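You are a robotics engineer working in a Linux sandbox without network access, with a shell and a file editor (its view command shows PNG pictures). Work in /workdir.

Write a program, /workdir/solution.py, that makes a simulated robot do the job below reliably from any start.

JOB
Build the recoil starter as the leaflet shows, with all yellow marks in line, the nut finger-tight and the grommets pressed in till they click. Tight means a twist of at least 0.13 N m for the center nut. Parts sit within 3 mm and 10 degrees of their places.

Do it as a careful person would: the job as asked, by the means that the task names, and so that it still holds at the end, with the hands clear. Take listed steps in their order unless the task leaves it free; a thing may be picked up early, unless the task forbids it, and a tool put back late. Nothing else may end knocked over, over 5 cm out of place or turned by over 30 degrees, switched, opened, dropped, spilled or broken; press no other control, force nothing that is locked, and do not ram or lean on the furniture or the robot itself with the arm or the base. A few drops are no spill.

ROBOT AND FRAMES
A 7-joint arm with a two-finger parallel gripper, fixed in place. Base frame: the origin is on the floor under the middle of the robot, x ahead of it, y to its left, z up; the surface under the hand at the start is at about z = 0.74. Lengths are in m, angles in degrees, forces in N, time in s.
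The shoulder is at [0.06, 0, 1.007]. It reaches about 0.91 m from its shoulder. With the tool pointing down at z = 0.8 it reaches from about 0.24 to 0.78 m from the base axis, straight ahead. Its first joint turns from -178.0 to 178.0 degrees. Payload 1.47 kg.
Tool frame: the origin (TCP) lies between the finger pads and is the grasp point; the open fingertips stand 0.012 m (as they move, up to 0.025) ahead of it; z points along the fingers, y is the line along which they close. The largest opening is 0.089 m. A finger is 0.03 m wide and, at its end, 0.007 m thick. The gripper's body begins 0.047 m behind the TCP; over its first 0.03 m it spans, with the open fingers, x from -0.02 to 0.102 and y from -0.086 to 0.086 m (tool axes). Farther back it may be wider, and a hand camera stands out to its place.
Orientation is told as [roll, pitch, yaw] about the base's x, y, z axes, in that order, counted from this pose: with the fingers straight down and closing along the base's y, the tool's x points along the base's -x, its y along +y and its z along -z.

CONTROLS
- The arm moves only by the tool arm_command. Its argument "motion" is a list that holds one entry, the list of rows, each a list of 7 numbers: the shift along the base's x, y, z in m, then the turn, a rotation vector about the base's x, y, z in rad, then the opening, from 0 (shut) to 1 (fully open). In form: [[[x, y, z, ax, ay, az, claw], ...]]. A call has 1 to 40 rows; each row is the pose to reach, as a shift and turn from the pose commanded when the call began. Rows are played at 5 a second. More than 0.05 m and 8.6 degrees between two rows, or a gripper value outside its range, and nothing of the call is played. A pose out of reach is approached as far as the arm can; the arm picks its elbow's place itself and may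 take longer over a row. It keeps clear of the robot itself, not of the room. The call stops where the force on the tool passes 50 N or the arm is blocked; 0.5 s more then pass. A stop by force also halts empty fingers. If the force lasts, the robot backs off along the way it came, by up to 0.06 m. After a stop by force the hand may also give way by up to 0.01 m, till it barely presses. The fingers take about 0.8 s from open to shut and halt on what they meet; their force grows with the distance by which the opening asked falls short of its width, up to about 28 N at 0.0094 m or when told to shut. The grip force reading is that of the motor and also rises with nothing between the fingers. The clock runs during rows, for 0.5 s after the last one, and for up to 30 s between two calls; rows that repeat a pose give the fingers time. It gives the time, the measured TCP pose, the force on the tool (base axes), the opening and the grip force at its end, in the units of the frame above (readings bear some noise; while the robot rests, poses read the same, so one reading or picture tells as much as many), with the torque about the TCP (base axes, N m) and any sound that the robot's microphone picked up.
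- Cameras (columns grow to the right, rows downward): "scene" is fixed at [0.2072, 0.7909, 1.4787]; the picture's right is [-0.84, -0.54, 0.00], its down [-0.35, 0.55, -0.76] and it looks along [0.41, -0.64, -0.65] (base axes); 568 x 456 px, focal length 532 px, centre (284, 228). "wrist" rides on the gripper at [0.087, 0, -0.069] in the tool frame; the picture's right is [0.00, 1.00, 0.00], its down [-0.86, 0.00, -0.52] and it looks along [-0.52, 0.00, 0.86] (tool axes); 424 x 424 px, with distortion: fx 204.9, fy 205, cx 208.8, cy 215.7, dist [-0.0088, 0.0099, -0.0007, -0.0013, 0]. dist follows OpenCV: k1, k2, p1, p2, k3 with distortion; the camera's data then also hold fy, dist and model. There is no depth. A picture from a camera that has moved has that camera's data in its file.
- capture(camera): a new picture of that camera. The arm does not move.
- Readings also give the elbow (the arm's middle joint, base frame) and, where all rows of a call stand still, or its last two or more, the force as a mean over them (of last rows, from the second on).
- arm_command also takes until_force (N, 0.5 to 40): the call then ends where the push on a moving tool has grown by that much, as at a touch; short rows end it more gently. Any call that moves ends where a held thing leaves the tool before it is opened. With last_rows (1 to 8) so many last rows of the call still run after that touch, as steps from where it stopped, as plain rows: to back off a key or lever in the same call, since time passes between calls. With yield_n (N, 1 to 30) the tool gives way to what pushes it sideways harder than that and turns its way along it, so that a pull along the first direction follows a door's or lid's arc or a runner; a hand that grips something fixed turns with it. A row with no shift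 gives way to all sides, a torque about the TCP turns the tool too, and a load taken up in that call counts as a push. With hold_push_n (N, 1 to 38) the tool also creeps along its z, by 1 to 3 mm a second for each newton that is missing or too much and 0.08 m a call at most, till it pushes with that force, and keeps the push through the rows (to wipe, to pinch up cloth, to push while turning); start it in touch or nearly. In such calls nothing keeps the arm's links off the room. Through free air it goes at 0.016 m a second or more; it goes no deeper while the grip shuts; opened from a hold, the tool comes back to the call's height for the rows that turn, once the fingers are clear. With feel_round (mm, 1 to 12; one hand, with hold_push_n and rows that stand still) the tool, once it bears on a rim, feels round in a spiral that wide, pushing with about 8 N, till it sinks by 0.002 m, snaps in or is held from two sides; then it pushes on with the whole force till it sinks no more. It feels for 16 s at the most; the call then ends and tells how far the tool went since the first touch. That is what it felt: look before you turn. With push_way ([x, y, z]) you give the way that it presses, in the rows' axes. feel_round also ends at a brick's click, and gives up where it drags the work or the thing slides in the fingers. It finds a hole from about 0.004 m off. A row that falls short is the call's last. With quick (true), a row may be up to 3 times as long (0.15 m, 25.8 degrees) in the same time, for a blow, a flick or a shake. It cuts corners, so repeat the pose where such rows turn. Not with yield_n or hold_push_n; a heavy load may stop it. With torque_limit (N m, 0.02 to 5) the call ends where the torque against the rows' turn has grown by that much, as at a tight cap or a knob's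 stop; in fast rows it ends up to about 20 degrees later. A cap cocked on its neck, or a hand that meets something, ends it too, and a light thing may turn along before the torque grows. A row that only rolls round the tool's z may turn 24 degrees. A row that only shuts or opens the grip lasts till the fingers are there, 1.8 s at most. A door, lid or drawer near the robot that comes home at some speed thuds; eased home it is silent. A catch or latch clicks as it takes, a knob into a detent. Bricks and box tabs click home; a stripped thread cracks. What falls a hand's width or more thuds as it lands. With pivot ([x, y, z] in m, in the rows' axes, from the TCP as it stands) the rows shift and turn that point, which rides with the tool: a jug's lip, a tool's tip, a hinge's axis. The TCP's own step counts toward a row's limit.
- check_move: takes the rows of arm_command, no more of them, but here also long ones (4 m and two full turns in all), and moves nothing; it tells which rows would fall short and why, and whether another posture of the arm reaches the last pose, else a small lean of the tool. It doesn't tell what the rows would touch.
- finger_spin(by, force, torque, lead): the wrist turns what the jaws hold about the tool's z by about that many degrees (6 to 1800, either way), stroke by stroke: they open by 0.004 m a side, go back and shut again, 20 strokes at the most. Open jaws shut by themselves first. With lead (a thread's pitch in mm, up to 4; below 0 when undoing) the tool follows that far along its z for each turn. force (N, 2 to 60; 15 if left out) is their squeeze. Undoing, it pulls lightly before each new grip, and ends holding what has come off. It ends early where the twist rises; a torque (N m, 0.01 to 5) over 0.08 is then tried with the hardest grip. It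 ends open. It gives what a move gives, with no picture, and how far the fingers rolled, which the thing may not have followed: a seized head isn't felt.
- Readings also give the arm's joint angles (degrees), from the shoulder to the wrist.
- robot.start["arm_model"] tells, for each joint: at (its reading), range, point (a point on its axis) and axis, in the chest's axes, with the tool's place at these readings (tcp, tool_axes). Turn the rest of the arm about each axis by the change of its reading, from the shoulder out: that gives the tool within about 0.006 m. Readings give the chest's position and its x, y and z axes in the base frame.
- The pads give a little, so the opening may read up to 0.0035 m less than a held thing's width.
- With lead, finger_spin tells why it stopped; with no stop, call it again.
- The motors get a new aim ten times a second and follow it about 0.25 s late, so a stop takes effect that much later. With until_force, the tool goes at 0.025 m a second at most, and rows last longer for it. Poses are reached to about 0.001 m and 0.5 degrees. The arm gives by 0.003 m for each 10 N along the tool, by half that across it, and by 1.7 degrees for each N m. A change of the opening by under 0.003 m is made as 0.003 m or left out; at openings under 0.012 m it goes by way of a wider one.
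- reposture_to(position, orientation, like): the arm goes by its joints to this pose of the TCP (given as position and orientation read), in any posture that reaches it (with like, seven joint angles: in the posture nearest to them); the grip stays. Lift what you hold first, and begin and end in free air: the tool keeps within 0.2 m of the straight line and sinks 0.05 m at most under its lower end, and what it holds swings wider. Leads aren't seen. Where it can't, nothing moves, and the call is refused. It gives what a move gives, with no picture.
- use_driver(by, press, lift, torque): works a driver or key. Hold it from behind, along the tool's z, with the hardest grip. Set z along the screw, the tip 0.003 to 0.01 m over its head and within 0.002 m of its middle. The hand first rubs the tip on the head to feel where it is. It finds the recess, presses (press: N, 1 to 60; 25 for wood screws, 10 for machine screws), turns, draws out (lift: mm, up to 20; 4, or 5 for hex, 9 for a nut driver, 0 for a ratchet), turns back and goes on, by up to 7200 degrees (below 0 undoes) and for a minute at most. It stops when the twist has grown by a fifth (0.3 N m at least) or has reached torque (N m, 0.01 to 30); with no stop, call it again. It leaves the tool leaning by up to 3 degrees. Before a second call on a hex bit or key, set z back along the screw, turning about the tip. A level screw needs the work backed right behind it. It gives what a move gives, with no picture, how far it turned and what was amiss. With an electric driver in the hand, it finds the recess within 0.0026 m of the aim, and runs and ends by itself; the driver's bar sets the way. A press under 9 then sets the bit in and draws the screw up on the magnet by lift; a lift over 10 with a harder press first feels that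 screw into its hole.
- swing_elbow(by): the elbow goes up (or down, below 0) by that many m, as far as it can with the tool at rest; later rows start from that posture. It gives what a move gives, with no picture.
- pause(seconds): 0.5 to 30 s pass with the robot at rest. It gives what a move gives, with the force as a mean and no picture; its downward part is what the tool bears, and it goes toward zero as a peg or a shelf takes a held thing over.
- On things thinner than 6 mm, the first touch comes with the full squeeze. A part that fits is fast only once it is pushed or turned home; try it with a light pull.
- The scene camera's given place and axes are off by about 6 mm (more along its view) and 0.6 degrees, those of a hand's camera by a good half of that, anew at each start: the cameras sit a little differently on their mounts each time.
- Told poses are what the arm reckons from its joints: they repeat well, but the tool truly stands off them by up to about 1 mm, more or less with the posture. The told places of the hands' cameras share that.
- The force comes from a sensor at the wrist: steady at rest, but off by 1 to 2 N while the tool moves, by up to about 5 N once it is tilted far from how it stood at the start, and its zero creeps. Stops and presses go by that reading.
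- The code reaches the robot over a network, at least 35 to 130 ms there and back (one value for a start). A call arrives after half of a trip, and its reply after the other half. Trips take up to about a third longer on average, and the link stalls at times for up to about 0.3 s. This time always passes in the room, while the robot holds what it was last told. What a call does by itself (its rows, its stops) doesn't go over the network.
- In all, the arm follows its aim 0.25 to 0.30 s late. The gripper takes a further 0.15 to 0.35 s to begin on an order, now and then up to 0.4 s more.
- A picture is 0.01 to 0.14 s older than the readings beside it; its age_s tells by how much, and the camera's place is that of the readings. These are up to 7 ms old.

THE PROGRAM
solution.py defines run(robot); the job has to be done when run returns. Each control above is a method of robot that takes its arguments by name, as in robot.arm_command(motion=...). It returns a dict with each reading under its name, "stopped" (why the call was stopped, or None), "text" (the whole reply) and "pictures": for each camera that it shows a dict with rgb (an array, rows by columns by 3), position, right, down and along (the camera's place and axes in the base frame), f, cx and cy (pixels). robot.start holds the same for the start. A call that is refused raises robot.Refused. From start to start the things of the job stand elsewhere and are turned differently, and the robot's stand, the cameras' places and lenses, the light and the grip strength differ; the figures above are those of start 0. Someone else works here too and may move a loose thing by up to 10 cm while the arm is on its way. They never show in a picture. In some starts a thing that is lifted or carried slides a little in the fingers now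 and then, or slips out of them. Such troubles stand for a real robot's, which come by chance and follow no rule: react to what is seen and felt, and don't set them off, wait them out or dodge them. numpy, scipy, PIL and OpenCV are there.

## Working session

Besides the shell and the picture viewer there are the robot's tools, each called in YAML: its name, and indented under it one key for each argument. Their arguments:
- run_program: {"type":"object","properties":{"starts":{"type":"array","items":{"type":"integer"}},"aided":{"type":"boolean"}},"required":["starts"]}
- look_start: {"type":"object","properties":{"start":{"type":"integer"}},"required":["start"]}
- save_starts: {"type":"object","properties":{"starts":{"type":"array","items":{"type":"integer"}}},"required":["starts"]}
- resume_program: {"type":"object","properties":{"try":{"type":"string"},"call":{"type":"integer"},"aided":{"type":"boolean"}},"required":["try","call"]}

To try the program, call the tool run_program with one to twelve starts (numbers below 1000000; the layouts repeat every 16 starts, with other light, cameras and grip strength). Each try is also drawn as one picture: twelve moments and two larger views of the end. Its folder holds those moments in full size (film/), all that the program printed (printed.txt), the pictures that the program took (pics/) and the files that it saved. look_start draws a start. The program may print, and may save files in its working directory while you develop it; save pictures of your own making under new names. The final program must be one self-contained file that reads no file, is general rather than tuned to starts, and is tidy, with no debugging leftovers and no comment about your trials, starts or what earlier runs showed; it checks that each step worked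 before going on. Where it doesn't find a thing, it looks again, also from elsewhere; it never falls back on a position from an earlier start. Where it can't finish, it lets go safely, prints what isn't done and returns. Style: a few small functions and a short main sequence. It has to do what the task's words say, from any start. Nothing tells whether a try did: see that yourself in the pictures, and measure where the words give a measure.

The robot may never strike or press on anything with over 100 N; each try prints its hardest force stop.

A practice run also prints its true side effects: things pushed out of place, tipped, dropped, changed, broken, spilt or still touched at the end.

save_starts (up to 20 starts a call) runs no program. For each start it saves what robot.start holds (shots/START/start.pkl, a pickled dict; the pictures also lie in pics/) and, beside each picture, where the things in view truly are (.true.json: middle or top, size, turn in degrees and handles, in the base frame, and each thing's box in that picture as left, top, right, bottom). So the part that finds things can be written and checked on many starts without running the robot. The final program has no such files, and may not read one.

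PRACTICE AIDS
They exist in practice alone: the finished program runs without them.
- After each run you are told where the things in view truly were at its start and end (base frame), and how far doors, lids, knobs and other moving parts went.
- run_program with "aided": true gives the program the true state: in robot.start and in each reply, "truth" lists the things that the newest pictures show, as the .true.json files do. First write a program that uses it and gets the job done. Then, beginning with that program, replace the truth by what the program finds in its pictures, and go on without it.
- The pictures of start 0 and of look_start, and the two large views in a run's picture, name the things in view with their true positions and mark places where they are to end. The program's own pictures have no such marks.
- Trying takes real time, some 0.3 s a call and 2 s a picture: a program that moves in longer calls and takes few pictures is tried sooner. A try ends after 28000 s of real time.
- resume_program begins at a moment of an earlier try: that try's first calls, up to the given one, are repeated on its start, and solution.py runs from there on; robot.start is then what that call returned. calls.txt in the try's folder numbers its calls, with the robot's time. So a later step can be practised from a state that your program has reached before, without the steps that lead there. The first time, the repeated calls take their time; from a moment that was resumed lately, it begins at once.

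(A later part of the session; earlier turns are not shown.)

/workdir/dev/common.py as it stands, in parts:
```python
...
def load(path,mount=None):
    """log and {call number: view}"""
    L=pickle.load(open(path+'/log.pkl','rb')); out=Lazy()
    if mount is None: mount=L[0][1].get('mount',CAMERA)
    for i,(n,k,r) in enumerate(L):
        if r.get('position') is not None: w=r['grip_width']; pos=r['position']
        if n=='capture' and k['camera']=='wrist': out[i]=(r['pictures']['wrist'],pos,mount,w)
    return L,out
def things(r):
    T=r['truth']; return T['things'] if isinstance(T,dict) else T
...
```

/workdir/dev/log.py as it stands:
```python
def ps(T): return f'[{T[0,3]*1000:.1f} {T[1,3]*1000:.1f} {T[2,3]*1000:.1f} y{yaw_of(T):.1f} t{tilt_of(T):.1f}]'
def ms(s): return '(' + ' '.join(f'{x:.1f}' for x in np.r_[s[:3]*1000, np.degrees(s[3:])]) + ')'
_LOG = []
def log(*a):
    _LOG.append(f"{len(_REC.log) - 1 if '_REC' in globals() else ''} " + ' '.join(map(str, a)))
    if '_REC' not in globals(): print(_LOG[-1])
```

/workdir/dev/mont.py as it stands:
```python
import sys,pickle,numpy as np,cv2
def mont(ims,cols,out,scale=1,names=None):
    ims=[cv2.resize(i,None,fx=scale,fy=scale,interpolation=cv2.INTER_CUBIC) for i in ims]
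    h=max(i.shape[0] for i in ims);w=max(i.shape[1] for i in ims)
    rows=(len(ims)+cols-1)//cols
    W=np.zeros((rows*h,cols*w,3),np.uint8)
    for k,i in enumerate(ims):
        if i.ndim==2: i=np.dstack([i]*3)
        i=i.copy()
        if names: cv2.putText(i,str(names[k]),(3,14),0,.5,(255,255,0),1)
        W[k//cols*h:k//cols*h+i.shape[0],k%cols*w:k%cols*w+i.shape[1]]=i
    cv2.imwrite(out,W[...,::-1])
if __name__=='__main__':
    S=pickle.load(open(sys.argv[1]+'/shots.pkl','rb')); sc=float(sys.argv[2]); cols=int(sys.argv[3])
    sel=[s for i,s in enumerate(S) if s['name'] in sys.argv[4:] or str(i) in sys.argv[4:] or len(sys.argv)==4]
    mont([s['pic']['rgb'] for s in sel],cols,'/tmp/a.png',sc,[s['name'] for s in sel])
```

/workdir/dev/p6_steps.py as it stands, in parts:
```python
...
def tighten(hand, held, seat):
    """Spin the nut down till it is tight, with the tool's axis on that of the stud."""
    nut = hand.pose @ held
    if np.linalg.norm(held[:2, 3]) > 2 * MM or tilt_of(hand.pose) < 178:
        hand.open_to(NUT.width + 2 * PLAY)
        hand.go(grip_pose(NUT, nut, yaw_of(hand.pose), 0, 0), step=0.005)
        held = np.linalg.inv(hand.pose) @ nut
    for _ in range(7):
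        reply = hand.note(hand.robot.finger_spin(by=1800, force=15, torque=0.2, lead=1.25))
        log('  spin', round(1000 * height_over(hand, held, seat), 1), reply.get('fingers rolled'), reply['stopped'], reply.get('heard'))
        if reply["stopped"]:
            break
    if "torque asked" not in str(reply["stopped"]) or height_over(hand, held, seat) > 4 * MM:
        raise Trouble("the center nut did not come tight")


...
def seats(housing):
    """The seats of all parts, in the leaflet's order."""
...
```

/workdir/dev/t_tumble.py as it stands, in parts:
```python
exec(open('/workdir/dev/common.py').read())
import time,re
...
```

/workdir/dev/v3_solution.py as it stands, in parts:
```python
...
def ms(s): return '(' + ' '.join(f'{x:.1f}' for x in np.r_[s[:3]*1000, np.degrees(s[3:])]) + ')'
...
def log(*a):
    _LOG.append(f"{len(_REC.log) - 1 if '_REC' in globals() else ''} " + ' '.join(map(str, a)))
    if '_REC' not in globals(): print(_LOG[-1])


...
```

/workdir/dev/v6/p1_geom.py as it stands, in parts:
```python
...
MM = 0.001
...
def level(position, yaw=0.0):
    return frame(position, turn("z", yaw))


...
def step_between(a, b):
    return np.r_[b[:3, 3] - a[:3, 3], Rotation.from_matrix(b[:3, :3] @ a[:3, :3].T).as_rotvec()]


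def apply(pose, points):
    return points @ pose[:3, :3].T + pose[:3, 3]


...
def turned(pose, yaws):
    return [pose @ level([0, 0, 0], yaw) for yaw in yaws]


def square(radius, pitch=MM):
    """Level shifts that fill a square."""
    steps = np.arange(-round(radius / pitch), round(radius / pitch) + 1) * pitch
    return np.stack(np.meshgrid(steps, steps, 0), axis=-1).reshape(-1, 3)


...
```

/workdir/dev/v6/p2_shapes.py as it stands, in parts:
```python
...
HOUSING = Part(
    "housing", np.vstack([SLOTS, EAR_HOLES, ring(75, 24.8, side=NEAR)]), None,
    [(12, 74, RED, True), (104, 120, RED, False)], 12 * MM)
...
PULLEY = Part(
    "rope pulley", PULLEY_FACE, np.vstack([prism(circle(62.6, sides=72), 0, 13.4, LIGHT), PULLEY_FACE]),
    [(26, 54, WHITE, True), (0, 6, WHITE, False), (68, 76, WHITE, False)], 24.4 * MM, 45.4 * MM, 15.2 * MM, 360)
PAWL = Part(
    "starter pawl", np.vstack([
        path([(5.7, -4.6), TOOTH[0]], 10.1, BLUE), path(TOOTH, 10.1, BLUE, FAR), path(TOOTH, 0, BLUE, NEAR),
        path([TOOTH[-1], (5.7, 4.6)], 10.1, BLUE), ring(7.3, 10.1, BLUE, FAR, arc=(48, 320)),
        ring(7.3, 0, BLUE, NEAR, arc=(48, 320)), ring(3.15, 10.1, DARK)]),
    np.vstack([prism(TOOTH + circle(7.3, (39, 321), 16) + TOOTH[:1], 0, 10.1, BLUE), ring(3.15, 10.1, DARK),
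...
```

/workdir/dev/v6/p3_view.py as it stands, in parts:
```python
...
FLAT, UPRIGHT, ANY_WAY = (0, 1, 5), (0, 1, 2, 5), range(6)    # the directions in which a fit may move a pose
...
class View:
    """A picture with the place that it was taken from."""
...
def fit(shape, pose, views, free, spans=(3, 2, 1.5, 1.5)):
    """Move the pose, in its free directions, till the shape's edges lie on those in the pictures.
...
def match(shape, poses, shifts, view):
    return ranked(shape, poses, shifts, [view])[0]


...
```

run_program:
  starts: [148,149,150,151,152,153,154,160,161,162,163,176]

```text
start 148: the program ran to its end; ended at 920 s after 423 calls; force stops 0; side effects: none; picture: runs/029_start148/film.png
truly, at the start (base frame, m): spring cassette middle [0.744, 0.033, 0.75], turned -90.0 degrees; rope pulley middle [0.687, 0.413, 0.752], turned -95.0 degrees; starter pawl middle [0.659, 0.061, 0.745], turned -111.0 degrees; starter pawl middle [0.664, -0.029, 0.745], turned -108.0 degrees; starter pawl middle [0.617, -0.088, 0.745], turned -98.0 degrees; friction spring middle [0.555, 0.5, 0.752], turned -90.0 degrees; pawl retainer middle [0.743, -0.124, 0.745], turned -90.0 degrees; copper washer middle [0.555, 0.445, 0.757], turned -90.0 degrees; center nut middle [0.56, 0.405, 0.754], turned -91.0 degrees; mounting grommet middle [0.535, 0.005, 0.755], turned -90.0 degrees; mounting grommet middle [0.535, -0.045, 0.755], turned -90.0 degrees; mounting grommet middle [0.535, -0.095, 0.755], turned -90.0 degrees
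truly, at the end (base frame, m): rope pulley middle [0.641, 0.2, 0.775], turned -90.0 degrees; starter pawl middle [0.653, 0.243, 0.782], turned 61.0 degrees; starter pawl middle [0.597, 0.189, 0.782], turned 180.0 degrees; starter pawl middle [0.672, 0.167, 0.782], turned -59.0 degrees; pawl retainer middle [0.641, 0.2, 0.795], turned -61.0 degrees; copper washer middle [0.64, 0.2, 0.801], turned -60.0 degrees; center nut middle [0.64, 0.2, 0.808], turned 153.0 degrees; mounting grommet middle [0.594, 0.28, 0.777], turned -77.0 degrees; mounting grommet middle [0.732, 0.2, 0.777], turned -70.0 degrees; mounting grommet middle [0.594, 0.12, 0.777], turned -64.0 degrees; leaflet middle [0.931, 0.171, 0.873], turned -99.0 degrees
rope pulley: the rope pulley is not where it was seen
friction spring: the friction spring is not in its seat
The recoil starter is built.

start 149: the program ran to its end; ended at 987 s after 427 calls; force stops 0; side effects: none; picture: runs/029_start149/film.png
truly, at the start (base frame, m): spring cassette middle [0.748, 0.043, 0.75], turned -61.0 degrees; rope pulley middle [0.687, 0.446, 0.752], turned -82.0 degrees; starter pawl middle [0.639, 0.021, 0.745], turned -67.0 degrees; starter pawl middle [0.655, -0.047, 0.745], turned -103.0 degrees; starter pawl middle [0.68, -0.135, 0.745], turned -65.0 degrees; friction spring middle [0.555, 0.5, 0.752], turned -90.0 degrees; pawl retainer middle [0.77, -0.132, 0.745], turned -93.0 degrees; copper washer middle [0.555, 0.445, 0.757], turned -90.0 degrees; center nut middle [0.555, 0.39, 0.754], turned -90.0 degrees; mounting grommet middle [0.535, 0.005, 0.755], turned -90.0 degrees; mounting grommet middle [0.535, -0.045, 0.755], turned -90.0 degrees; mounting grommet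 middle [0.535, -0.095, 0.755], turned -90.0 degrees
truly, at the end (base frame, m): rope pulley middle [0.641, 0.2, 0.775], turned -91.0 degrees; starter pawl middle [0.654, 0.243, 0.782], turned 59.0 degrees; starter pawl middle [0.597, 0.189, 0.782], turned 179.0 degrees; starter pawl middle [0.672, 0.167, 0.782], turned -61.0 degrees; pawl retainer middle [0.641, 0.2, 0.795], turned -64.0 degrees; copper washer middle [0.64, 0.2, 0.801], turned -52.0 degrees; center nut middle [0.64, 0.2, 0.808], turned -83.0 degrees; mounting grommet middle [0.594, 0.28, 0.777], turned -71.0 degrees; mounting grommet middle [0.594, 0.12, 0.777], turned -69.0 degrees; mounting grommet middle [0.732, 0.2, 0.777], turned -59.0 degrees; leaflet middle [0.936, 0.212, 0.873], turned -84.0 degrees
spring cassette: the spring cassette is not where it was seen
The recoil starter is built.

start 150: the program ran to its end; ended at 1001 s after 450 calls; force stops 0; side effects: none; picture: runs/029_start150/film.png
truly, at the start (base frame, m): spring cassette middle [0.766, 0.025, 0.75], turned -123.0 degrees; rope pulley middle [0.698, 0.418, 0.752], turned -82.0 degrees; starter pawl middle [0.689, -0.013, 0.745], turned -56.0 degrees; starter pawl middle [0.633, 0.032, 0.745], turned -83.0 degrees; starter pawl middle [0.666, -0.058, 0.745], turned -106.0 degrees; friction spring middle [0.555, 0.5, 0.752], turned -90.0 degrees; pawl retainer middle [0.802, -0.085, 0.745], turned -100.0 degrees; copper washer middle [0.555, 0.445, 0.757], turned -90.0 degrees; center nut middle [0.551, 0.407, 0.754], turned -86.0 degrees; mounting grommet middle [0.535, 0.005, 0.755], turned -90.0 degrees; mounting grommet middle [0.535, -0.045, 0.755], turned -90.0 degrees; mounting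 grommet middle [0.535, -0.095, 0.755], turned -90.0 degrees
truly, at the end (base frame, m): rope pulley middle [0.64, 0.199, 0.775], turned -90.0 degrees; starter pawl middle [0.672, 0.167, 0.782], turned -60.0 degrees; starter pawl middle [0.653, 0.243, 0.782], turned 61.0 degrees; starter pawl middle [0.597, 0.188, 0.782], turned -179.0 degrees; pawl retainer middle [0.641, 0.199, 0.795], turned -56.0 degrees; copper washer middle [0.641, 0.2, 0.801], turned -50.0 degrees; center nut middle [0.64, 0.2, 0.808], turned 122.0 degrees; mounting grommet middle [0.594, 0.279, 0.777], turned -76.0 degrees; mounting grommet middle [0.594, 0.12, 0.777], turned -68.0 degrees; mounting grommet middle [0.732, 0.2, 0.777], turned -60.0 degrees; leaflet middle [0.911, 0.311, 0.873], turned -93.0 degrees
spring cassette: the arm stopped in row 7: the held thing left the tool; the commanded pose is now the measured one
spring cassette: the arm stopped in row 12: the held thing left the tool; the commanded pose is now the measured one
The recoil starter is built.

start 151: the program ran to its end; ended at 719 s after 359 calls; force stops 0; side effects: none; picture: runs/029_start151/film.png
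truly, at the start (base frame, m): spring cassette middle [0.751, 0.039, 0.75], turned -77.0 degrees; rope pulley middle [0.692, 0.415, 0.752], turned -64.0 degrees; starter pawl middle [0.568, 0.059, 0.745], turned -101.0 degrees; starter pawl middle [0.624, 0.004, 0.745], turned -91.0 degrees; starter pawl middle [0.591, -0.097, 0.745], turned -88.0 degrees; friction spring middle [0.555, 0.5, 0.752], turned -90.0 degrees; pawl retainer middle [0.785, -0.111, 0.745], turned -94.0 degrees; copper washer middle [0.555, 0.445, 0.757], turned -90.0 degrees; center nut middle [0.551, 0.409, 0.754], turned -94.0 degrees; mounting grommet middle [0.535, 0.005, 0.755], turned -90.0 degrees; mounting grommet middle [0.535, -0.045, 0.755], turned -90.0 degrees; mounting grommet middle [0.535, -0.095, 0.755], turned -90.0 degrees
truly, at the end (base frame, m): rope pulley middle [0.641, 0.2, 0.775], turned -90.0 degrees; starter pawl middle [0.653, 0.243, 0.782], turned 61.0 degrees; starter pawl middle [0.672, 0.168, 0.782], turned -59.0 degrees; starter pawl middle [0.597, 0.189, 0.782], turned -179.0 degrees; pawl retainer middle [0.641, 0.199, 0.795], turned -54.0 degrees; copper washer middle [0.641, 0.2, 0.801], turned -63.0 degrees; center nut middle [0.64, 0.2, 0.808], turned 156.0 degrees; mounting grommet middle [0.732, 0.2, 0.777], turned -87.0 degrees; mounting grommet middle [0.594, 0.12, 0.777], turned -68.0 degrees; mounting grommet middle [0.594, 0.279, 0.777], turned -50.0 degrees; leaflet middle [0.939, 0.22, 0.873], turned -90.0 degrees
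The recoil starter is built.

start 152: the program ran to its end; ended at 716 s after 360 calls; force stops 0; side effects: none; picture: runs/029_start152/film.png
truly, at the start (base frame, m): spring cassette middle [0.735, 0.049, 0.75], turned -82.0 degrees; rope pulley middle [0.681, 0.435, 0.752], turned -104.0 degrees; starter pawl middle [0.63, 0.038, 0.745], turned -113.0 degrees; starter pawl middle [0.597, -0.047, 0.745], turned -95.0 degrees; starter pawl middle [0.676, -0.112, 0.745], turned -61.0 degrees; friction spring middle [0.555, 0.5, 0.752], turned -90.0 degrees; pawl retainer middle [0.78, -0.062, 0.745], turned -123.0 degrees; copper washer middle [0.554, 0.447, 0.757], turned -88.0 degrees; center nut middle [0.558, 0.407, 0.754], turned -96.0 degrees; mounting grommet middle [0.535, 0.005, 0.755], turned -90.0 degrees; mounting grommet middle [0.535, -0.045, 0.755], turned -90.0 degrees; mounting grommet middle [0.535, -0.095, 0.755], turned -90.0 degrees
truly, at the end (base frame, m): rope pulley middle [0.641, 0.2, 0.775], turned -90.0 degrees; starter pawl middle [0.653, 0.243, 0.782], turned 61.0 degrees; starter pawl middle [0.597, 0.189, 0.782], turned -179.0 degrees; starter pawl middle [0.672, 0.168, 0.782], turned -58.0 degrees; pawl retainer middle [0.641, 0.2, 0.795], turned -90.0 degrees; copper washer middle [0.641, 0.2, 0.801], turned -63.0 degrees; center nut middle [0.64, 0.2, 0.808], turned 155.0 degrees; mounting grommet middle [0.594, 0.279, 0.777], turned -75.0 degrees; mounting grommet middle [0.594, 0.12, 0.777], turned -62.0 degrees; mounting grommet middle [0.732, 0.2, 0.777], turned -60.0 degrees; leaflet middle [0.914, 0.25, 0.873], turned -87.0 degrees
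The recoil starter is built.

start 153: the program ran to its end; ended at 749 s after 362 calls; force stops 0; side effects: none; picture: runs/029_start153/film.png
truly, at the start (base frame, m): spring cassette middle [0.731, -0.004, 0.75], turned -104.0 degrees; rope pulley middle [0.73, 0.436, 0.752], turned -122.0 degrees; starter pawl middle [0.504, 0.107, 0.745], turned -65.0 degrees; starter pawl middle [0.617, -0.059, 0.745], turned -92.0 degrees; starter pawl middle [0.648, -0.139, 0.745], turned -110.0 degrees; friction spring middle [0.555, 0.5, 0.752], turned -90.0 degrees; pawl retainer middle [0.792, -0.124, 0.745], turned -105.0 degrees; copper washer middle [0.554, 0.448, 0.757], turned -88.0 degrees; center nut middle [0.557, 0.408, 0.754], turned -88.0 degrees; mounting grommet middle [0.535, 0.005, 0.755], turned -90.0 degrees; mounting grommet middle [0.535, -0.045, 0.755], turned -90.0 degrees; mounting grommet middle [0.535, -0.095, 0.755], turned -90.0 degrees
truly, at the end (base frame, m): rope pulley middle [0.64, 0.2, 0.775], turned -90.0 degrees; starter pawl middle [0.672, 0.167, 0.782], turned -60.0 degrees; starter pawl middle [0.652, 0.243, 0.782], turned 62.0 degrees; starter pawl middle [0.597, 0.189, 0.782], turned -179.0 degrees; pawl retainer middle [0.641, 0.2, 0.795], turned -87.0 degrees; copper washer middle [0.641, 0.2, 0.801], turned -60.0 degrees; center nut middle [0.64, 0.2, 0.808], turned -146.0 degrees; mounting grommet middle [0.594, 0.279, 0.777], turned -76.0 degrees; mounting grommet middle [0.594, 0.12, 0.777], turned -69.0 degrees; mounting grommet middle [0.732, 0.2, 0.777], turned -59.0 degrees; leaflet middle [0.974, 0.213, 0.873], turned -86.0 degrees
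The recoil starter is built.

start 154: the program ran to its end; ended at 726 s after 357 calls; force stops 0; side effects: none; picture: runs/029_start154/film.png
truly, at the start (base frame, m): spring cassette middle [0.72, 0.022, 0.75], turned -87.0 degrees; rope pulley middle [0.787, 0.414, 0.752], turned -113.0 degrees; starter pawl middle [0.618, 0.06, 0.745], turned -93.0 degrees; starter pawl middle [0.621, -0.007, 0.745], turned -110.0 degrees; starter pawl middle [0.608, -0.14, 0.745], turned -92.0 degrees; friction spring middle [0.555, 0.5, 0.752], turned -90.0 degrees; pawl retainer middle [0.74, -0.092, 0.745], turned -93.0 degrees; copper washer middle [0.557, 0.445, 0.757], turned -90.0 degrees; center nut middle [0.552, 0.404, 0.754], turned -95.0 degrees; mounting grommet middle [0.535, 0.005, 0.755], turned -90.0 degrees; mounting grommet middle [0.535, -0.045, 0.755], turned -90.0 degrees; mounting grommet middle [0.535, -0.095, 0.755], turned -90.0 degrees
truly, at the end (base frame, m): rope pulley middle [0.64, 0.2, 0.775], turned -90.0 degrees; starter pawl middle [0.653, 0.244, 0.782], turned 60.0 degrees; starter pawl middle [0.597, 0.189, 0.782], turned 180.0 degrees; starter pawl middle [0.672, 0.168, 0.782], turned -60.0 degrees; pawl retainer middle [0.641, 0.2, 0.795], turned 15.0 degrees; copper washer middle [0.64, 0.2, 0.801], turned -93.0 degrees; center nut middle [0.64, 0.2, 0.808], turned 154.0 degrees; mounting grommet middle [0.594, 0.279, 0.777], turned -75.0 degrees; mounting grommet middle [0.594, 0.12, 0.777], turned -69.0 degrees; mounting grommet middle [0.732, 0.2, 0.777], turned -60.0 degrees; leaflet middle [0.913, 0.094, 0.873], turned -87.0 degrees
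The recoil starter is built.

start 160: the program ran to its end; ended at 742 s after 362 calls; force stops 0; side effects: none; picture: runs/029_start160/film.png
truly, at the start (base frame, m): spring cassette middle [0.74, 0.005, 0.75], turned -104.0 degrees; rope pulley middle [0.721, 0.455, 0.752], turned -55.0 degrees; starter pawl middle [0.539, 0.072, 0.745], turned -95.0 degrees; starter pawl middle [0.609, 0.044, 0.745], turned -89.0 degrees; starter pawl middle [0.648, -0.002, 0.745], turned -78.0 degrees; friction spring middle [0.557, 0.5, 0.752], turned -97.0 degrees; pawl retainer middle [0.826, -0.108, 0.745], turned -121.0 degrees; copper washer middle [0.555, 0.445, 0.757], turned -90.0 degrees; center nut middle [0.555, 0.39, 0.754], turned -90.0 degrees; mounting grommet middle [0.535, 0.005, 0.755], turned -90.0 degrees; mounting grommet middle [0.535, -0.045, 0.755], turned -90.0 degrees; mounting grommet middle [0.535, -0.095, 0.755], turned -90.0 degrees
truly, at the end (base frame, m): rope pulley middle [0.641, 0.2, 0.775], turned -88.0 degrees; starter pawl middle [0.652, 0.244, 0.782], turned 62.0 degrees; starter pawl middle [0.673, 0.168, 0.782], turned -60.0 degrees; starter pawl middle [0.598, 0.187, 0.782], turned -177.0 degrees; pawl retainer middle [0.641, 0.2, 0.795], turned -88.0 degrees; copper washer middle [0.64, 0.2, 0.801], turned -76.0 degrees; center nut middle [0.64, 0.2, 0.808], turned -90.0 degrees; mounting grommet middle [0.594, 0.12, 0.777], turned -91.0 degrees; mounting grommet middle [0.732, 0.2, 0.777], turned -67.0 degrees; mounting grommet middle [0.594, 0.279, 0.777], turned -50.0 degrees; leaflet middle [0.947, 0.232, 0.873], turned -89.0 degrees
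The recoil starter is built.

start 161: the program ran to its end; ended at 752 s after 359 calls; force stops 0; side effects: none; picture: runs/029_start161/film.png
truly, at the start (base frame, m): spring cassette middle [0.712, 0.004, 0.75], turned -106.0 degrees; rope pulley middle [0.673, 0.443, 0.752], turned -87.0 degrees; starter pawl middle [0.616, 0.02, 0.745], turned -78.0 degrees; starter pawl middle [0.619, -0.045, 0.745], turned -111.0 degrees; starter pawl middle [0.629, -0.113, 0.745], turned -77.0 degrees; friction spring middle [0.555, 0.5, 0.752], turned -90.0 degrees; pawl retainer middle [0.765, -0.128, 0.745], turned -86.0 degrees; copper washer middle [0.555, 0.445, 0.757], turned -90.0 degrees; center nut middle [0.555, 0.39, 0.754], turned -85.0 degrees; mounting grommet middle [0.535, 0.005, 0.755], turned -90.0 degrees; mounting grommet middle [0.535, -0.045, 0.755], turned -90.0 degrees; mounting grommet middle [0.535, -0.095, 0.755], turned -90.0 degrees
truly, at the end (base frame, m): rope pulley middle [0.641, 0.199, 0.775], turned -90.0 degrees; starter pawl middle [0.673, 0.167, 0.782], turned -59.0 degrees; starter pawl middle [0.598, 0.188, 0.782], turned -179.0 degrees; starter pawl middle [0.653, 0.243, 0.782], turned 61.0 degrees; pawl retainer middle [0.641, 0.199, 0.795], turned -56.0 degrees; copper washer middle [0.641, 0.2, 0.801], turned -55.0 degrees; center nut middle [0.64, 0.2, 0.808], turned 152.0 degrees; mounting grommet middle [0.732, 0.2, 0.777], turned -86.0 degrees; mounting grommet middle [0.594, 0.279, 0.777], turned -53.0 degrees; mounting grommet middle [0.594, 0.12, 0.777], turned -65.0 degrees; leaflet middle [0.966, 0.182, 0.873], turned -84.0 degrees
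The recoil starter is built.

start 162: the program ran to its end; ended at 755 s after 358 calls; force stops 0; side effects: none; picture: runs/029_start162/film.png
truly, at the start (base frame, m): spring cassette middle [0.718, 0.029, 0.75], turned -86.0 degrees; rope pulley middle [0.678, 0.448, 0.752], turned -89.0 degrees; starter pawl middle [0.609, -0.01, 0.745], turned -81.0 degrees; starter pawl middle [0.611, -0.055, 0.745], turned -105.0 degrees; starter pawl middle [0.615, -0.147, 0.745], turned -112.0 degrees; friction spring middle [0.555, 0.5, 0.752], turned -90.0 degrees; pawl retainer middle [0.725, -0.103, 0.745], turned -100.0 degrees; copper washer middle [0.555, 0.445, 0.757], turned -90.0 degrees; center nut middle [0.555, 0.39, 0.754], turned -90.0 degrees; mounting grommet middle [0.535, 0.005, 0.755], turned -90.0 degrees; mounting grommet middle [0.535, -0.045, 0.755], turned -90.0 degrees; mounting grommet middle [0.535, -0.095, 0.755], turned -90.0 degrees
truly, at the end (base frame, m): rope pulley middle [0.64, 0.2, 0.775], turned -89.0 degrees; starter pawl middle [0.672, 0.169, 0.782], turned -58.0 degrees; starter pawl middle [0.597, 0.188, 0.782], turned -178.0 degrees; starter pawl middle [0.652, 0.244, 0.782], turned 61.0 degrees; pawl retainer middle [0.641, 0.2, 0.795], turned -132.0 degrees; copper washer middle [0.64, 0.2, 0.801], turned -97.0 degrees; center nut middle [0.64, 0.2, 0.808], turned -90.0 degrees; mounting grommet middle [0.732, 0.2, 0.777], turned -86.0 degrees; mounting grommet middle [0.594, 0.12, 0.777], turned -68.0 degrees; mounting grommet middle [0.594, 0.28, 0.777], turned -50.0 degrees; leaflet middle [0.947, 0.082, 0.873], turned -102.0 degrees
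The recoil starter is built.

start 163: the program ran to its end; ended at 842 s after 384 calls; force stops 0; side effects: none; picture: runs/029_start163/film.png
truly, at the start (base frame, m): spring cassette middle [0.74, -0.005, 0.75], turned -96.0 degrees; rope pulley middle [0.707, 0.442, 0.752], turned -85.0 degrees; starter pawl middle [0.65, 0.05, 0.745], turned -74.0 degrees; starter pawl middle [0.621, -0.019, 0.745], turned -98.0 degrees; starter pawl middle [0.618, -0.123, 0.745], turned -107.0 degrees; friction spring middle [0.555, 0.5, 0.752], turned -90.0 degrees; pawl retainer middle [0.773, -0.101, 0.745], turned -84.0 degrees; copper washer middle [0.555, 0.445, 0.757], turned -90.0 degrees; center nut middle [0.558, 0.402, 0.754], turned -85.0 degrees; mounting grommet middle [0.535, 0.005, 0.755], turned -90.0 degrees; mounting grommet middle [0.535, -0.045, 0.755], turned -90.0 degrees; mounting grommet middle [0.535, -0.095, 0.755], turned -90.0 degrees
truly, at the end (base frame, m): rope pulley middle [0.64, 0.199, 0.775], turned -89.0 degrees; starter pawl middle [0.651, 0.243, 0.782], turned 61.0 degrees; starter pawl middle [0.596, 0.188, 0.782], turned -179.0 degrees; starter pawl middle [0.672, 0.168, 0.782], turned -59.0 degrees; pawl retainer middle [0.641, 0.199, 0.795], turned -35.0 degrees; copper washer middle [0.64, 0.2, 0.801], turned -55.0 degrees; center nut middle [0.64, 0.2, 0.808], turned -37.0 degrees; mounting grommet middle [0.594, 0.279, 0.777], turned -76.0 degrees; mounting grommet middle [0.732, 0.2, 0.777], turned -67.0 degrees; mounting grommet middle [0.594, 0.12, 0.777], turned -65.0 degrees; leaflet middle [0.933, 0.212, 0.873], turned -97.0 degrees
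rope pulley: the rope pulley is not where it was seen
The recoil starter is built.

start 176: the program ran to its end; ended at 769 s after 358 calls; force stops 0; side effects: none; picture: runs/029_start176/film.png
truly, at the start (base frame, m): spring cassette middle [0.74, 0.005, 0.75], turned -104.0 degrees; rope pulley middle [0.721, 0.455, 0.752], turned -55.0 degrees; starter pawl middle [0.539, 0.072, 0.745], turned -95.0 degrees; starter pawl middle [0.609, 0.044, 0.745], turned -89.0 degrees; starter pawl middle [0.648, -0.002, 0.745], turned -78.0 degrees; friction spring middle [0.557, 0.5, 0.752], turned -97.0 degrees; pawl retainer middle [0.826, -0.108, 0.745], turned -121.0 degrees; copper washer middle [0.555, 0.445, 0.757], turned -90.0 degrees; center nut middle [0.555, 0.39, 0.754], turned -90.0 degrees; mounting grommet middle [0.535, 0.005, 0.755], turned -90.0 degrees; mounting grommet middle [0.535, -0.045, 0.755], turned -90.0 degrees; mounting grommet middle [0.535, -0.095, 0.755], turned -90.0 degrees
truly, at the end (base frame, m): rope pulley middle [0.64, 0.2, 0.775], turned -90.0 degrees; starter pawl middle [0.653, 0.243, 0.782], turned 61.0 degrees; starter pawl middle [0.672, 0.168, 0.782], turned -60.0 degrees; starter pawl middle [0.597, 0.19, 0.782], turned -180.0 degrees; pawl retainer middle [0.641, 0.2, 0.795], turned -91.0 degrees; copper washer middle [0.64, 0.2, 0.801], turned -48.0 degrees; center nut middle [0.64, 0.2, 0.808], turned -86.0 degrees; mounting grommet middle [0.594, 0.279, 0.777], turned -71.0 degrees; mounting grommet middle [0.594, 0.12, 0.777], turned -69.0 degrees; mounting grommet middle [0.732, 0.2, 0.777], turned -60.0 degrees; leaflet middle [0.947, 0.232, 0.873], turned -89.0 degrees
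The recoil starter is built.
```

View /workdir/runs/029_start148/film.png

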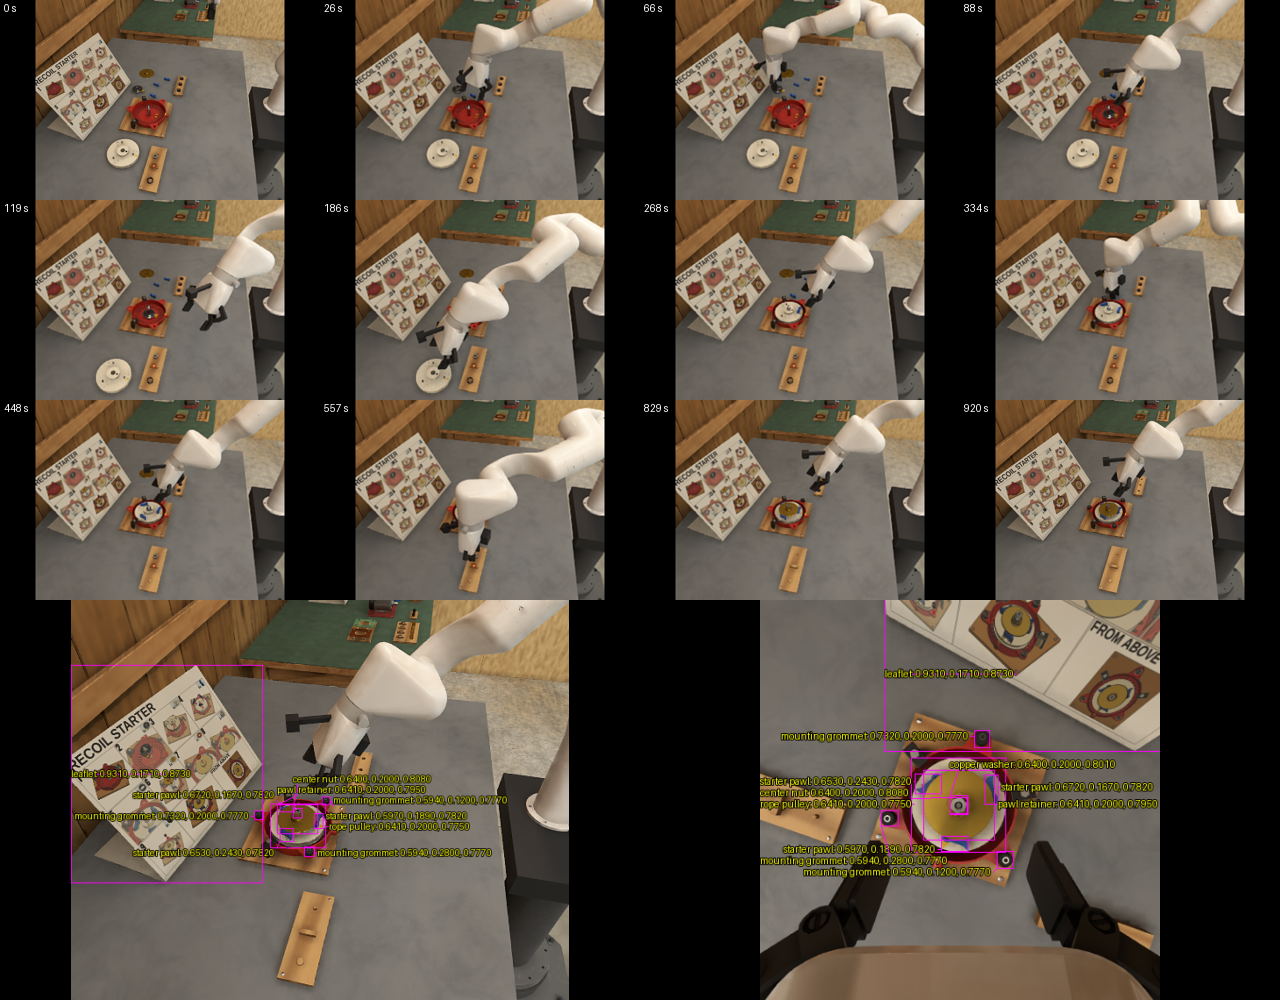

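```bash
cd /workdir; cat > /tmp/t.py <<'E'
exec(open('/workdir/dev/common.py').read())
for path in sorted(glob.glob('/workdir/runs/02[0-6]_*')+glob.glob('/workdir/runs/01[1-9]_*')):
    try: L=pickle.load(open(path+'/log.pkl','rb'))
    except Exception: continue
    sp=[(i,r) for i,(n,k,r) in enumerate(L) if n=='finger_spin']
    if not sp or 'truth' not in L[0][2]: continue
    after=[t['yaw'] for n,k,r in L[sp[-1][0]:] if n=='capture' and r.get('truth') for t in things(r) if t['name']=='center nut']
    before=[t['yaw'] for n,k,r in L[:sp[0][0]] if n=='capture' and r.get('truth') for t in things(r) if t['name']=='center nut']
    print(path[-12:],before[-1:],after[:1],[a%60 for a in after[:1]],[r.get('fingers rolled') for _,r in sp],sp[-1][1]['text'].split('strokes')[-1][:170].replace('\n',' | '))
E
timeout 500 python3 /tmp/t.py; awk '$2>395 && $2<500' runs/029_start148/calls.txt | awk '{printf "%s:%s:%s ",$1,$2,substr($4,1,3)}'; echo; ls runs/029_start148/pics/*.png | sed 's/.*pics\///;s/_wrist.png//' | tr '\n' ' '
```

```text
/011_start81 [170.0] [-48.0] [12.0] [1080.0, 1080.0, 569.0] : 6 | stopped: the twist at the wrist rose to the torque asked for
/011_start83 [170.0] [-6.0] [54.0] [1080.0, 900.0, 690.0] : 7 | stopped: the twist at the wrist rose to the torque asked for
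/011_start84 [170.0] [-48.0] [12.0] [1080.0, 1080.0, 566.0] : 6 | stopped: the twist at the wrist rose to the torque asked for
/011_start88 [-131.0] [9.0] [9.0] [1080.0, 1080.0, 567.0] : 6 | stopped: the twist at the wrist rose to the torque asked for
/017_start93 [-70.0] [-88.0] [32.0] [1090.0, 890.0, 182.0] : 4 | stopped: the twist at the wrist rose to the torque asked for
/017_start94 [-71.0] [-87.0] [33.0] [1080.0, 900.0, 183.0] : 4 | stopped: the twist at the wrist rose to the torque asked for
018_start101 [170.0] [154.0] [34.0] [1090.0, 890.0, 94.0, 11.0] : 2 | stopped: the twist at the wrist rose to the torque asked for
019_start100 [-130.0] [-147.0] [33.0] [1080.0, 900.0, 183.0] : 4 | stopped: the twist at the wrist rose to the torque asked for
019_start102 [170.0] [153.0] [33.0] [1090.0, 890.0, 183.0] : 4 | stopped: the twist at the wrist rose to the torque asked for
/019_start96 [171.0] [154.0] [34.0] [1090.0, 890.0, 183.0] : 4 | stopped: the twist at the wrist rose to the torque asked for
/019_start97 [-10.0] [-24.0] [36.0] [1080.0, 1080.0, 2.0] : 2 | stopped: the twist at the wrist rose to the torque asked for
/019_start98 [-70.0] [-89.0] [31.0] [1080.0, 900.0, 184.0] : 4 | stopped: the twist at the wrist rose to the torque asked for
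/019_start99 [170.0] [-148.0] [32.0] [180.0, 1080.0, 900.0, 183.0] : 4 | stopped: the twist at the wrist rose to the torque asked for
021_start111 [170.0] [152.0] [32.0] [1090.0, 890.0, 182.0] : 4 | stopped: the twist at the wrist rose to the torque asked for
021_start112 [-66.0] [-83.0] [37.0] [1030.0, 890.0, 233.0] : 4 | stopped: the twist at the wrist rose to the torque asked for
/021_start97 [-71.0] [-88.0] [32.0] [1090.0, 890.0, 183.0] : 4 | stopped: the twist at the wrist rose to the torque asked for
/021_start98 [171.0] [153.0] [33.0] [1080.0, 900.0, 184.0] : 4 | stopped: the twist at the wrist rose to the torque asked for
024_start129 [-71.0] [-87.0] [33.0] [1080.0, 900.0, 182.0] : 4 | stopped: the twist at the wrist rose to the torque asked for
024_start131 [-70.0] [-89.0] [31.0] [1090.0, 890.0, 183.0] : 4 | stopped: the twist at the wrist rose to the torque asked for
024_start132 [-130.0] [-148.0] [32.0] [1080.0, 900.0, 183.0] : 4 | stopped: the twist at the wrist rose to the torque asked for
024_start133 [-10.0] [-28.0] [32.0] [1080.0, 900.0, 183.0] : 4 | stopped: the twist at the wrist rose to the torque asked for
024_start134 [170.0] [150.0] [30.0] [1080.0, 900.0, 183.0] : 4 | stopped: the twist at the wrist rose to the torque asked for
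026_start128 [-71.0] [-87.0] [33.0] [1080.0, 900.0, 183.0] : 4 | stopped: the twist at the wrist rose to the torque asked for
026_start130 [-70.0] [-87.0] [33.0] [1080.0, 900.0, 183.0] : 4 | stopped: the twist at the wrist rose to the torque asked for
026_start135 [170.0] [154.0] [34.0] [1080.0, 900.0, 184.0] : 4 | stopped: the twist at the wrist rose to the torque asked for
209:396.1:arm 210:413.3:arm 211:415.3:arm 212:417.1:arm 213:417.2:cap 214:419.5:arm 215:419.6:cap 216:423.4:arm 217:423.5:cap 218:425.7:arm 219:425.8:cap 220:428.1:arm 221:428.1:cap 222:430.4:arm 223:430.4:cap 224:447.7:arm 225:447.8:cap 226:450.6:arm 227:450.7:cap 228:453.4:arm 229:453.4:cap 230:456.3:arm 231:456.4:cap 232:462.8:arm 233:464.0:arm 234:464.1:cap 235:465.9:arm 236:468.3:arm 237:469.9:arm 238:470.0:cap 239:471.8:arm 240:474.2:arm 241:474.3:cap 242:475.7:arm 243:477.4:arm 244:481.2:arm 245:488.4:arm 246:490.2:arm 247:492.0:arm 248:492.1:cap 249:494.4:arm 250:494.4:cap 251:496.9:arm 252:497.0:cap 253:499.2:arm 254:499.3:cap 
000_scene.png 000 004 006 009 011 014 016 019 021 024 026 028 035 037 040 042 045 049 054 058 064 067 069 072 074 076 079 082 088 090 092 095 098 100 102 105 108 110 114 118 122 127 129 132 134 136 138 141 144 148 152 157 160 162 164 166 168 171 174 178 182 187 189 191 193 196 198 200 203 208 212 217 220 222 224 226 228 230 234 238 241 248 250 252 254 256 258 261 263 265 267 270 274 278 285 287 290 292 294 296 298 301 305 309 315 317 319 321 323 325 327 331 335 338 343 345 347 349 352 354 356 359 362 366 371 382 385 387 389 391 394 398 401 407 409 411 414 416 418 420 423 427 430 436 438 441 443 445 447 449 452 456 459 465 467 469 
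```

```bash
cd /workdir; cat > /tmp/t.py <<'E'
exec(open('/workdir/dev/common.py').read())
import json,os
def pic(f):
    j=json.load(open(f.replace('.png','.json'))); j['rgb']=cv2.imread(f)[...,::-1].copy(); return View(j)
for path in sorted(glob.glob('/workdir/runs/02[89]_*')):
    if '147' in path: continue
    v=pic(sorted(glob.glob(path+'/pics/*_wrist.png'))[-1])
    g=max((fit(HOUSING.shape,match(HOUSING.shape,turned(level([.64,.2,.751+dz],180),(-2,0,2)),square(.008),v),[v],UPRIGHT) for dz in (-.006,0,.006)),key=lambda f:f[1])
    H,sh=fit(HOUSING.shape,g[0],[v],ANY_WAY); S=seats(H); I=np.linalg.inv(H)
    P=match(PULLEY.shape,turned(S[1].place,range(-6,7)),square(MM),v); P=fit(PULLEY.shape,P,[v],FLAT)[0]
    out=[]
    for s in S[2:5]:
        vis=PAWL.shape[np.linalg.norm(apply(I@s.place,PAWL.shape[:,0])[:,:2],axis=1)>.0475]
        q,a=fit(vis,match(vis,[P@np.linalg.inv(S[1].place)@s.place],square(MM,.5*MM),v),[v],FLAT)
        out.append(round(1000*np.linalg.norm((apply(q,PAWL.middle)-apply(s.place,PAWL.middle))[:2]),1))
    print(path[-12:],round(sh,2),'pulley',ms(step_between(S[1].place,P)),'pawl mm',out)
ims=[cv2.resize(cv2.imread(f'/workdir/runs/029_start148/pics/{n}_wrist.png')[110:330,100:320,::-1],None,fx=1.6,fy=1.6) for n in (234,238,241,248,250,261,263,265)]
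cv2.imwrite('/tmp/sp.png',np.vstack([np.hstack(ims[:4]),np.hstack(ims[4:])])[...,::-1])
E
timeout 500 python3 /tmp/t.py
```

```text
028_start136 0.17 pulley (0.7 -2.4 0.0 -0.0 0.0 0.0) pawl mm [np.float64(2.9), np.float64(5.8), np.float64(6.4)]
028_start137 0.19 pulley (0.7 0.2 0.0 0.0 0.0 2.1) pawl mm [np.float64(1.2), np.float64(6.7), np.float64(4.0)]
028_start138 0.16 pulley (0.3 -2.4 0.0 -0.1 0.0 1.2) pawl mm [np.float64(4.3), np.float64(6.9), np.float64(7.8)]
028_start139 0.16 pulley (0.9 -2.2 0.0 -0.0 0.0 1.7) pawl mm [np.float64(4.4), np.float64(5.6), np.float64(6.4)]
028_start140 0.15 pulley (0.6 1.3 0.0 0.0 0.0 -2.8) pawl mm [np.float64(5.9), np.float64(1.9), np.float64(2.0)]
028_start141 0.15 pulley (0.7 -1.0 0.0 0.0 -0.1 2.0) pawl mm [np.float64(2.9), np.float64(5.4), np.float64(5.4)]
028_start142 0.2 pulley (-0.8 1.3 0.0 0.2 0.1 -9.0) pawl mm [np.float64(7.4), np.float64(8.0), np.float64(3.9)]
028_start143 0.17 pulley (0.6 1.2 0.0 0.1 -0.1 -4.7) pawl mm [np.float64(5.9), np.float64(1.5), np.float64(5.7)]
028_start144 0.2 pulley (0.9 2.1 0.0 -0.0 0.0 -0.3) pawl mm [np.float64(5.0), np.float64(0.8), np.float64(4.8)]
028_start145 0.14 pulley (2.1 1.5 0.0 0.1 -0.1 -4.9) pawl mm [np.float64(6.6), np.float64(1.7), np.float64(6.9)]
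028_start146 0.18 pulley (1.0 -2.0 0.0 0.0 0.0 2.2) pawl mm [np.float64(4.2), np.float64(6.2), np.float64(7.3)]
029_start148 0.17 pulley (2.6 1.3 0.0 -0.0 0.0 1.2) pawl mm [np.float64(5.6), np.float64(4.4), np.float64(0.9)]
029_start149 0.17 pulley (0.6 -1.7 0.0 0.0 -0.0 0.8) pawl mm [np.float64(3.4), np.float64(7.2), np.float64(7.7)]
029_start150 0.15 pulley (0.2 -1.0 0.0 0.0 -0.0 2.3) pawl mm [np.float64(3.7), np.float64(4.1), np.float64(3.1)]
029_start151 0.15 pulley (1.2 1.6 0.0 0.0 -0.0 0.8) pawl mm [np.float64(2.4), np.float64(3.7), np.float64(6.7)]
029_start152 0.15 pulley (1.3 1.3 0.0 0.0 0.0 -3.8) pawl mm [np.float64(5.5), np.float64(0.9), np.float64(5.0)]
029_start153 0.15 pulley (-1.3 -0.0 0.0 -0.0 -0.0 6.3) pawl mm [np.float64(6.5), np.float64(4.9), np.float64(8.2)]
029_start154 0.14 pulley (0.5 -2.9 0.0 -0.1 0.0 1.1) pawl mm [np.float64(4.0), np.float64(5.2), np.float64(7.0)]
029_start160 0.16 pulley (2.8 -1.0 0.0 -0.0 -0.0 5.1) pawl mm [np.float64(7.3), np.float64(4.9), np.float64(5.3)]
029_start161 0.16 pulley (1.9 -2.4 0.0 -0.1 0.1 3.1) pawl mm [np.float64(5.6), np.float64(5.6), np.float64(7.6)]
029_start162 0.23 pulley (0.5 -0.7 0.0 -0.0 0.0 -2.5) pawl mm [np.float64(2.5), np.float64(2.2), np.float64(1.7)]
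029_start163 0.15 pulley (-0.4 -1.4 0.0 0.0 0.0 3.2) pawl mm [np.float64(4.3), np.float64(5.6), np.float64(6.6)]
029_start176 0.21 pulley (-3.0 -3.5 0.0 -0.0 0.0 1.5) pawl mm [np.float64(10.3), np.float64(3.6), np.float64(4.3)]
```

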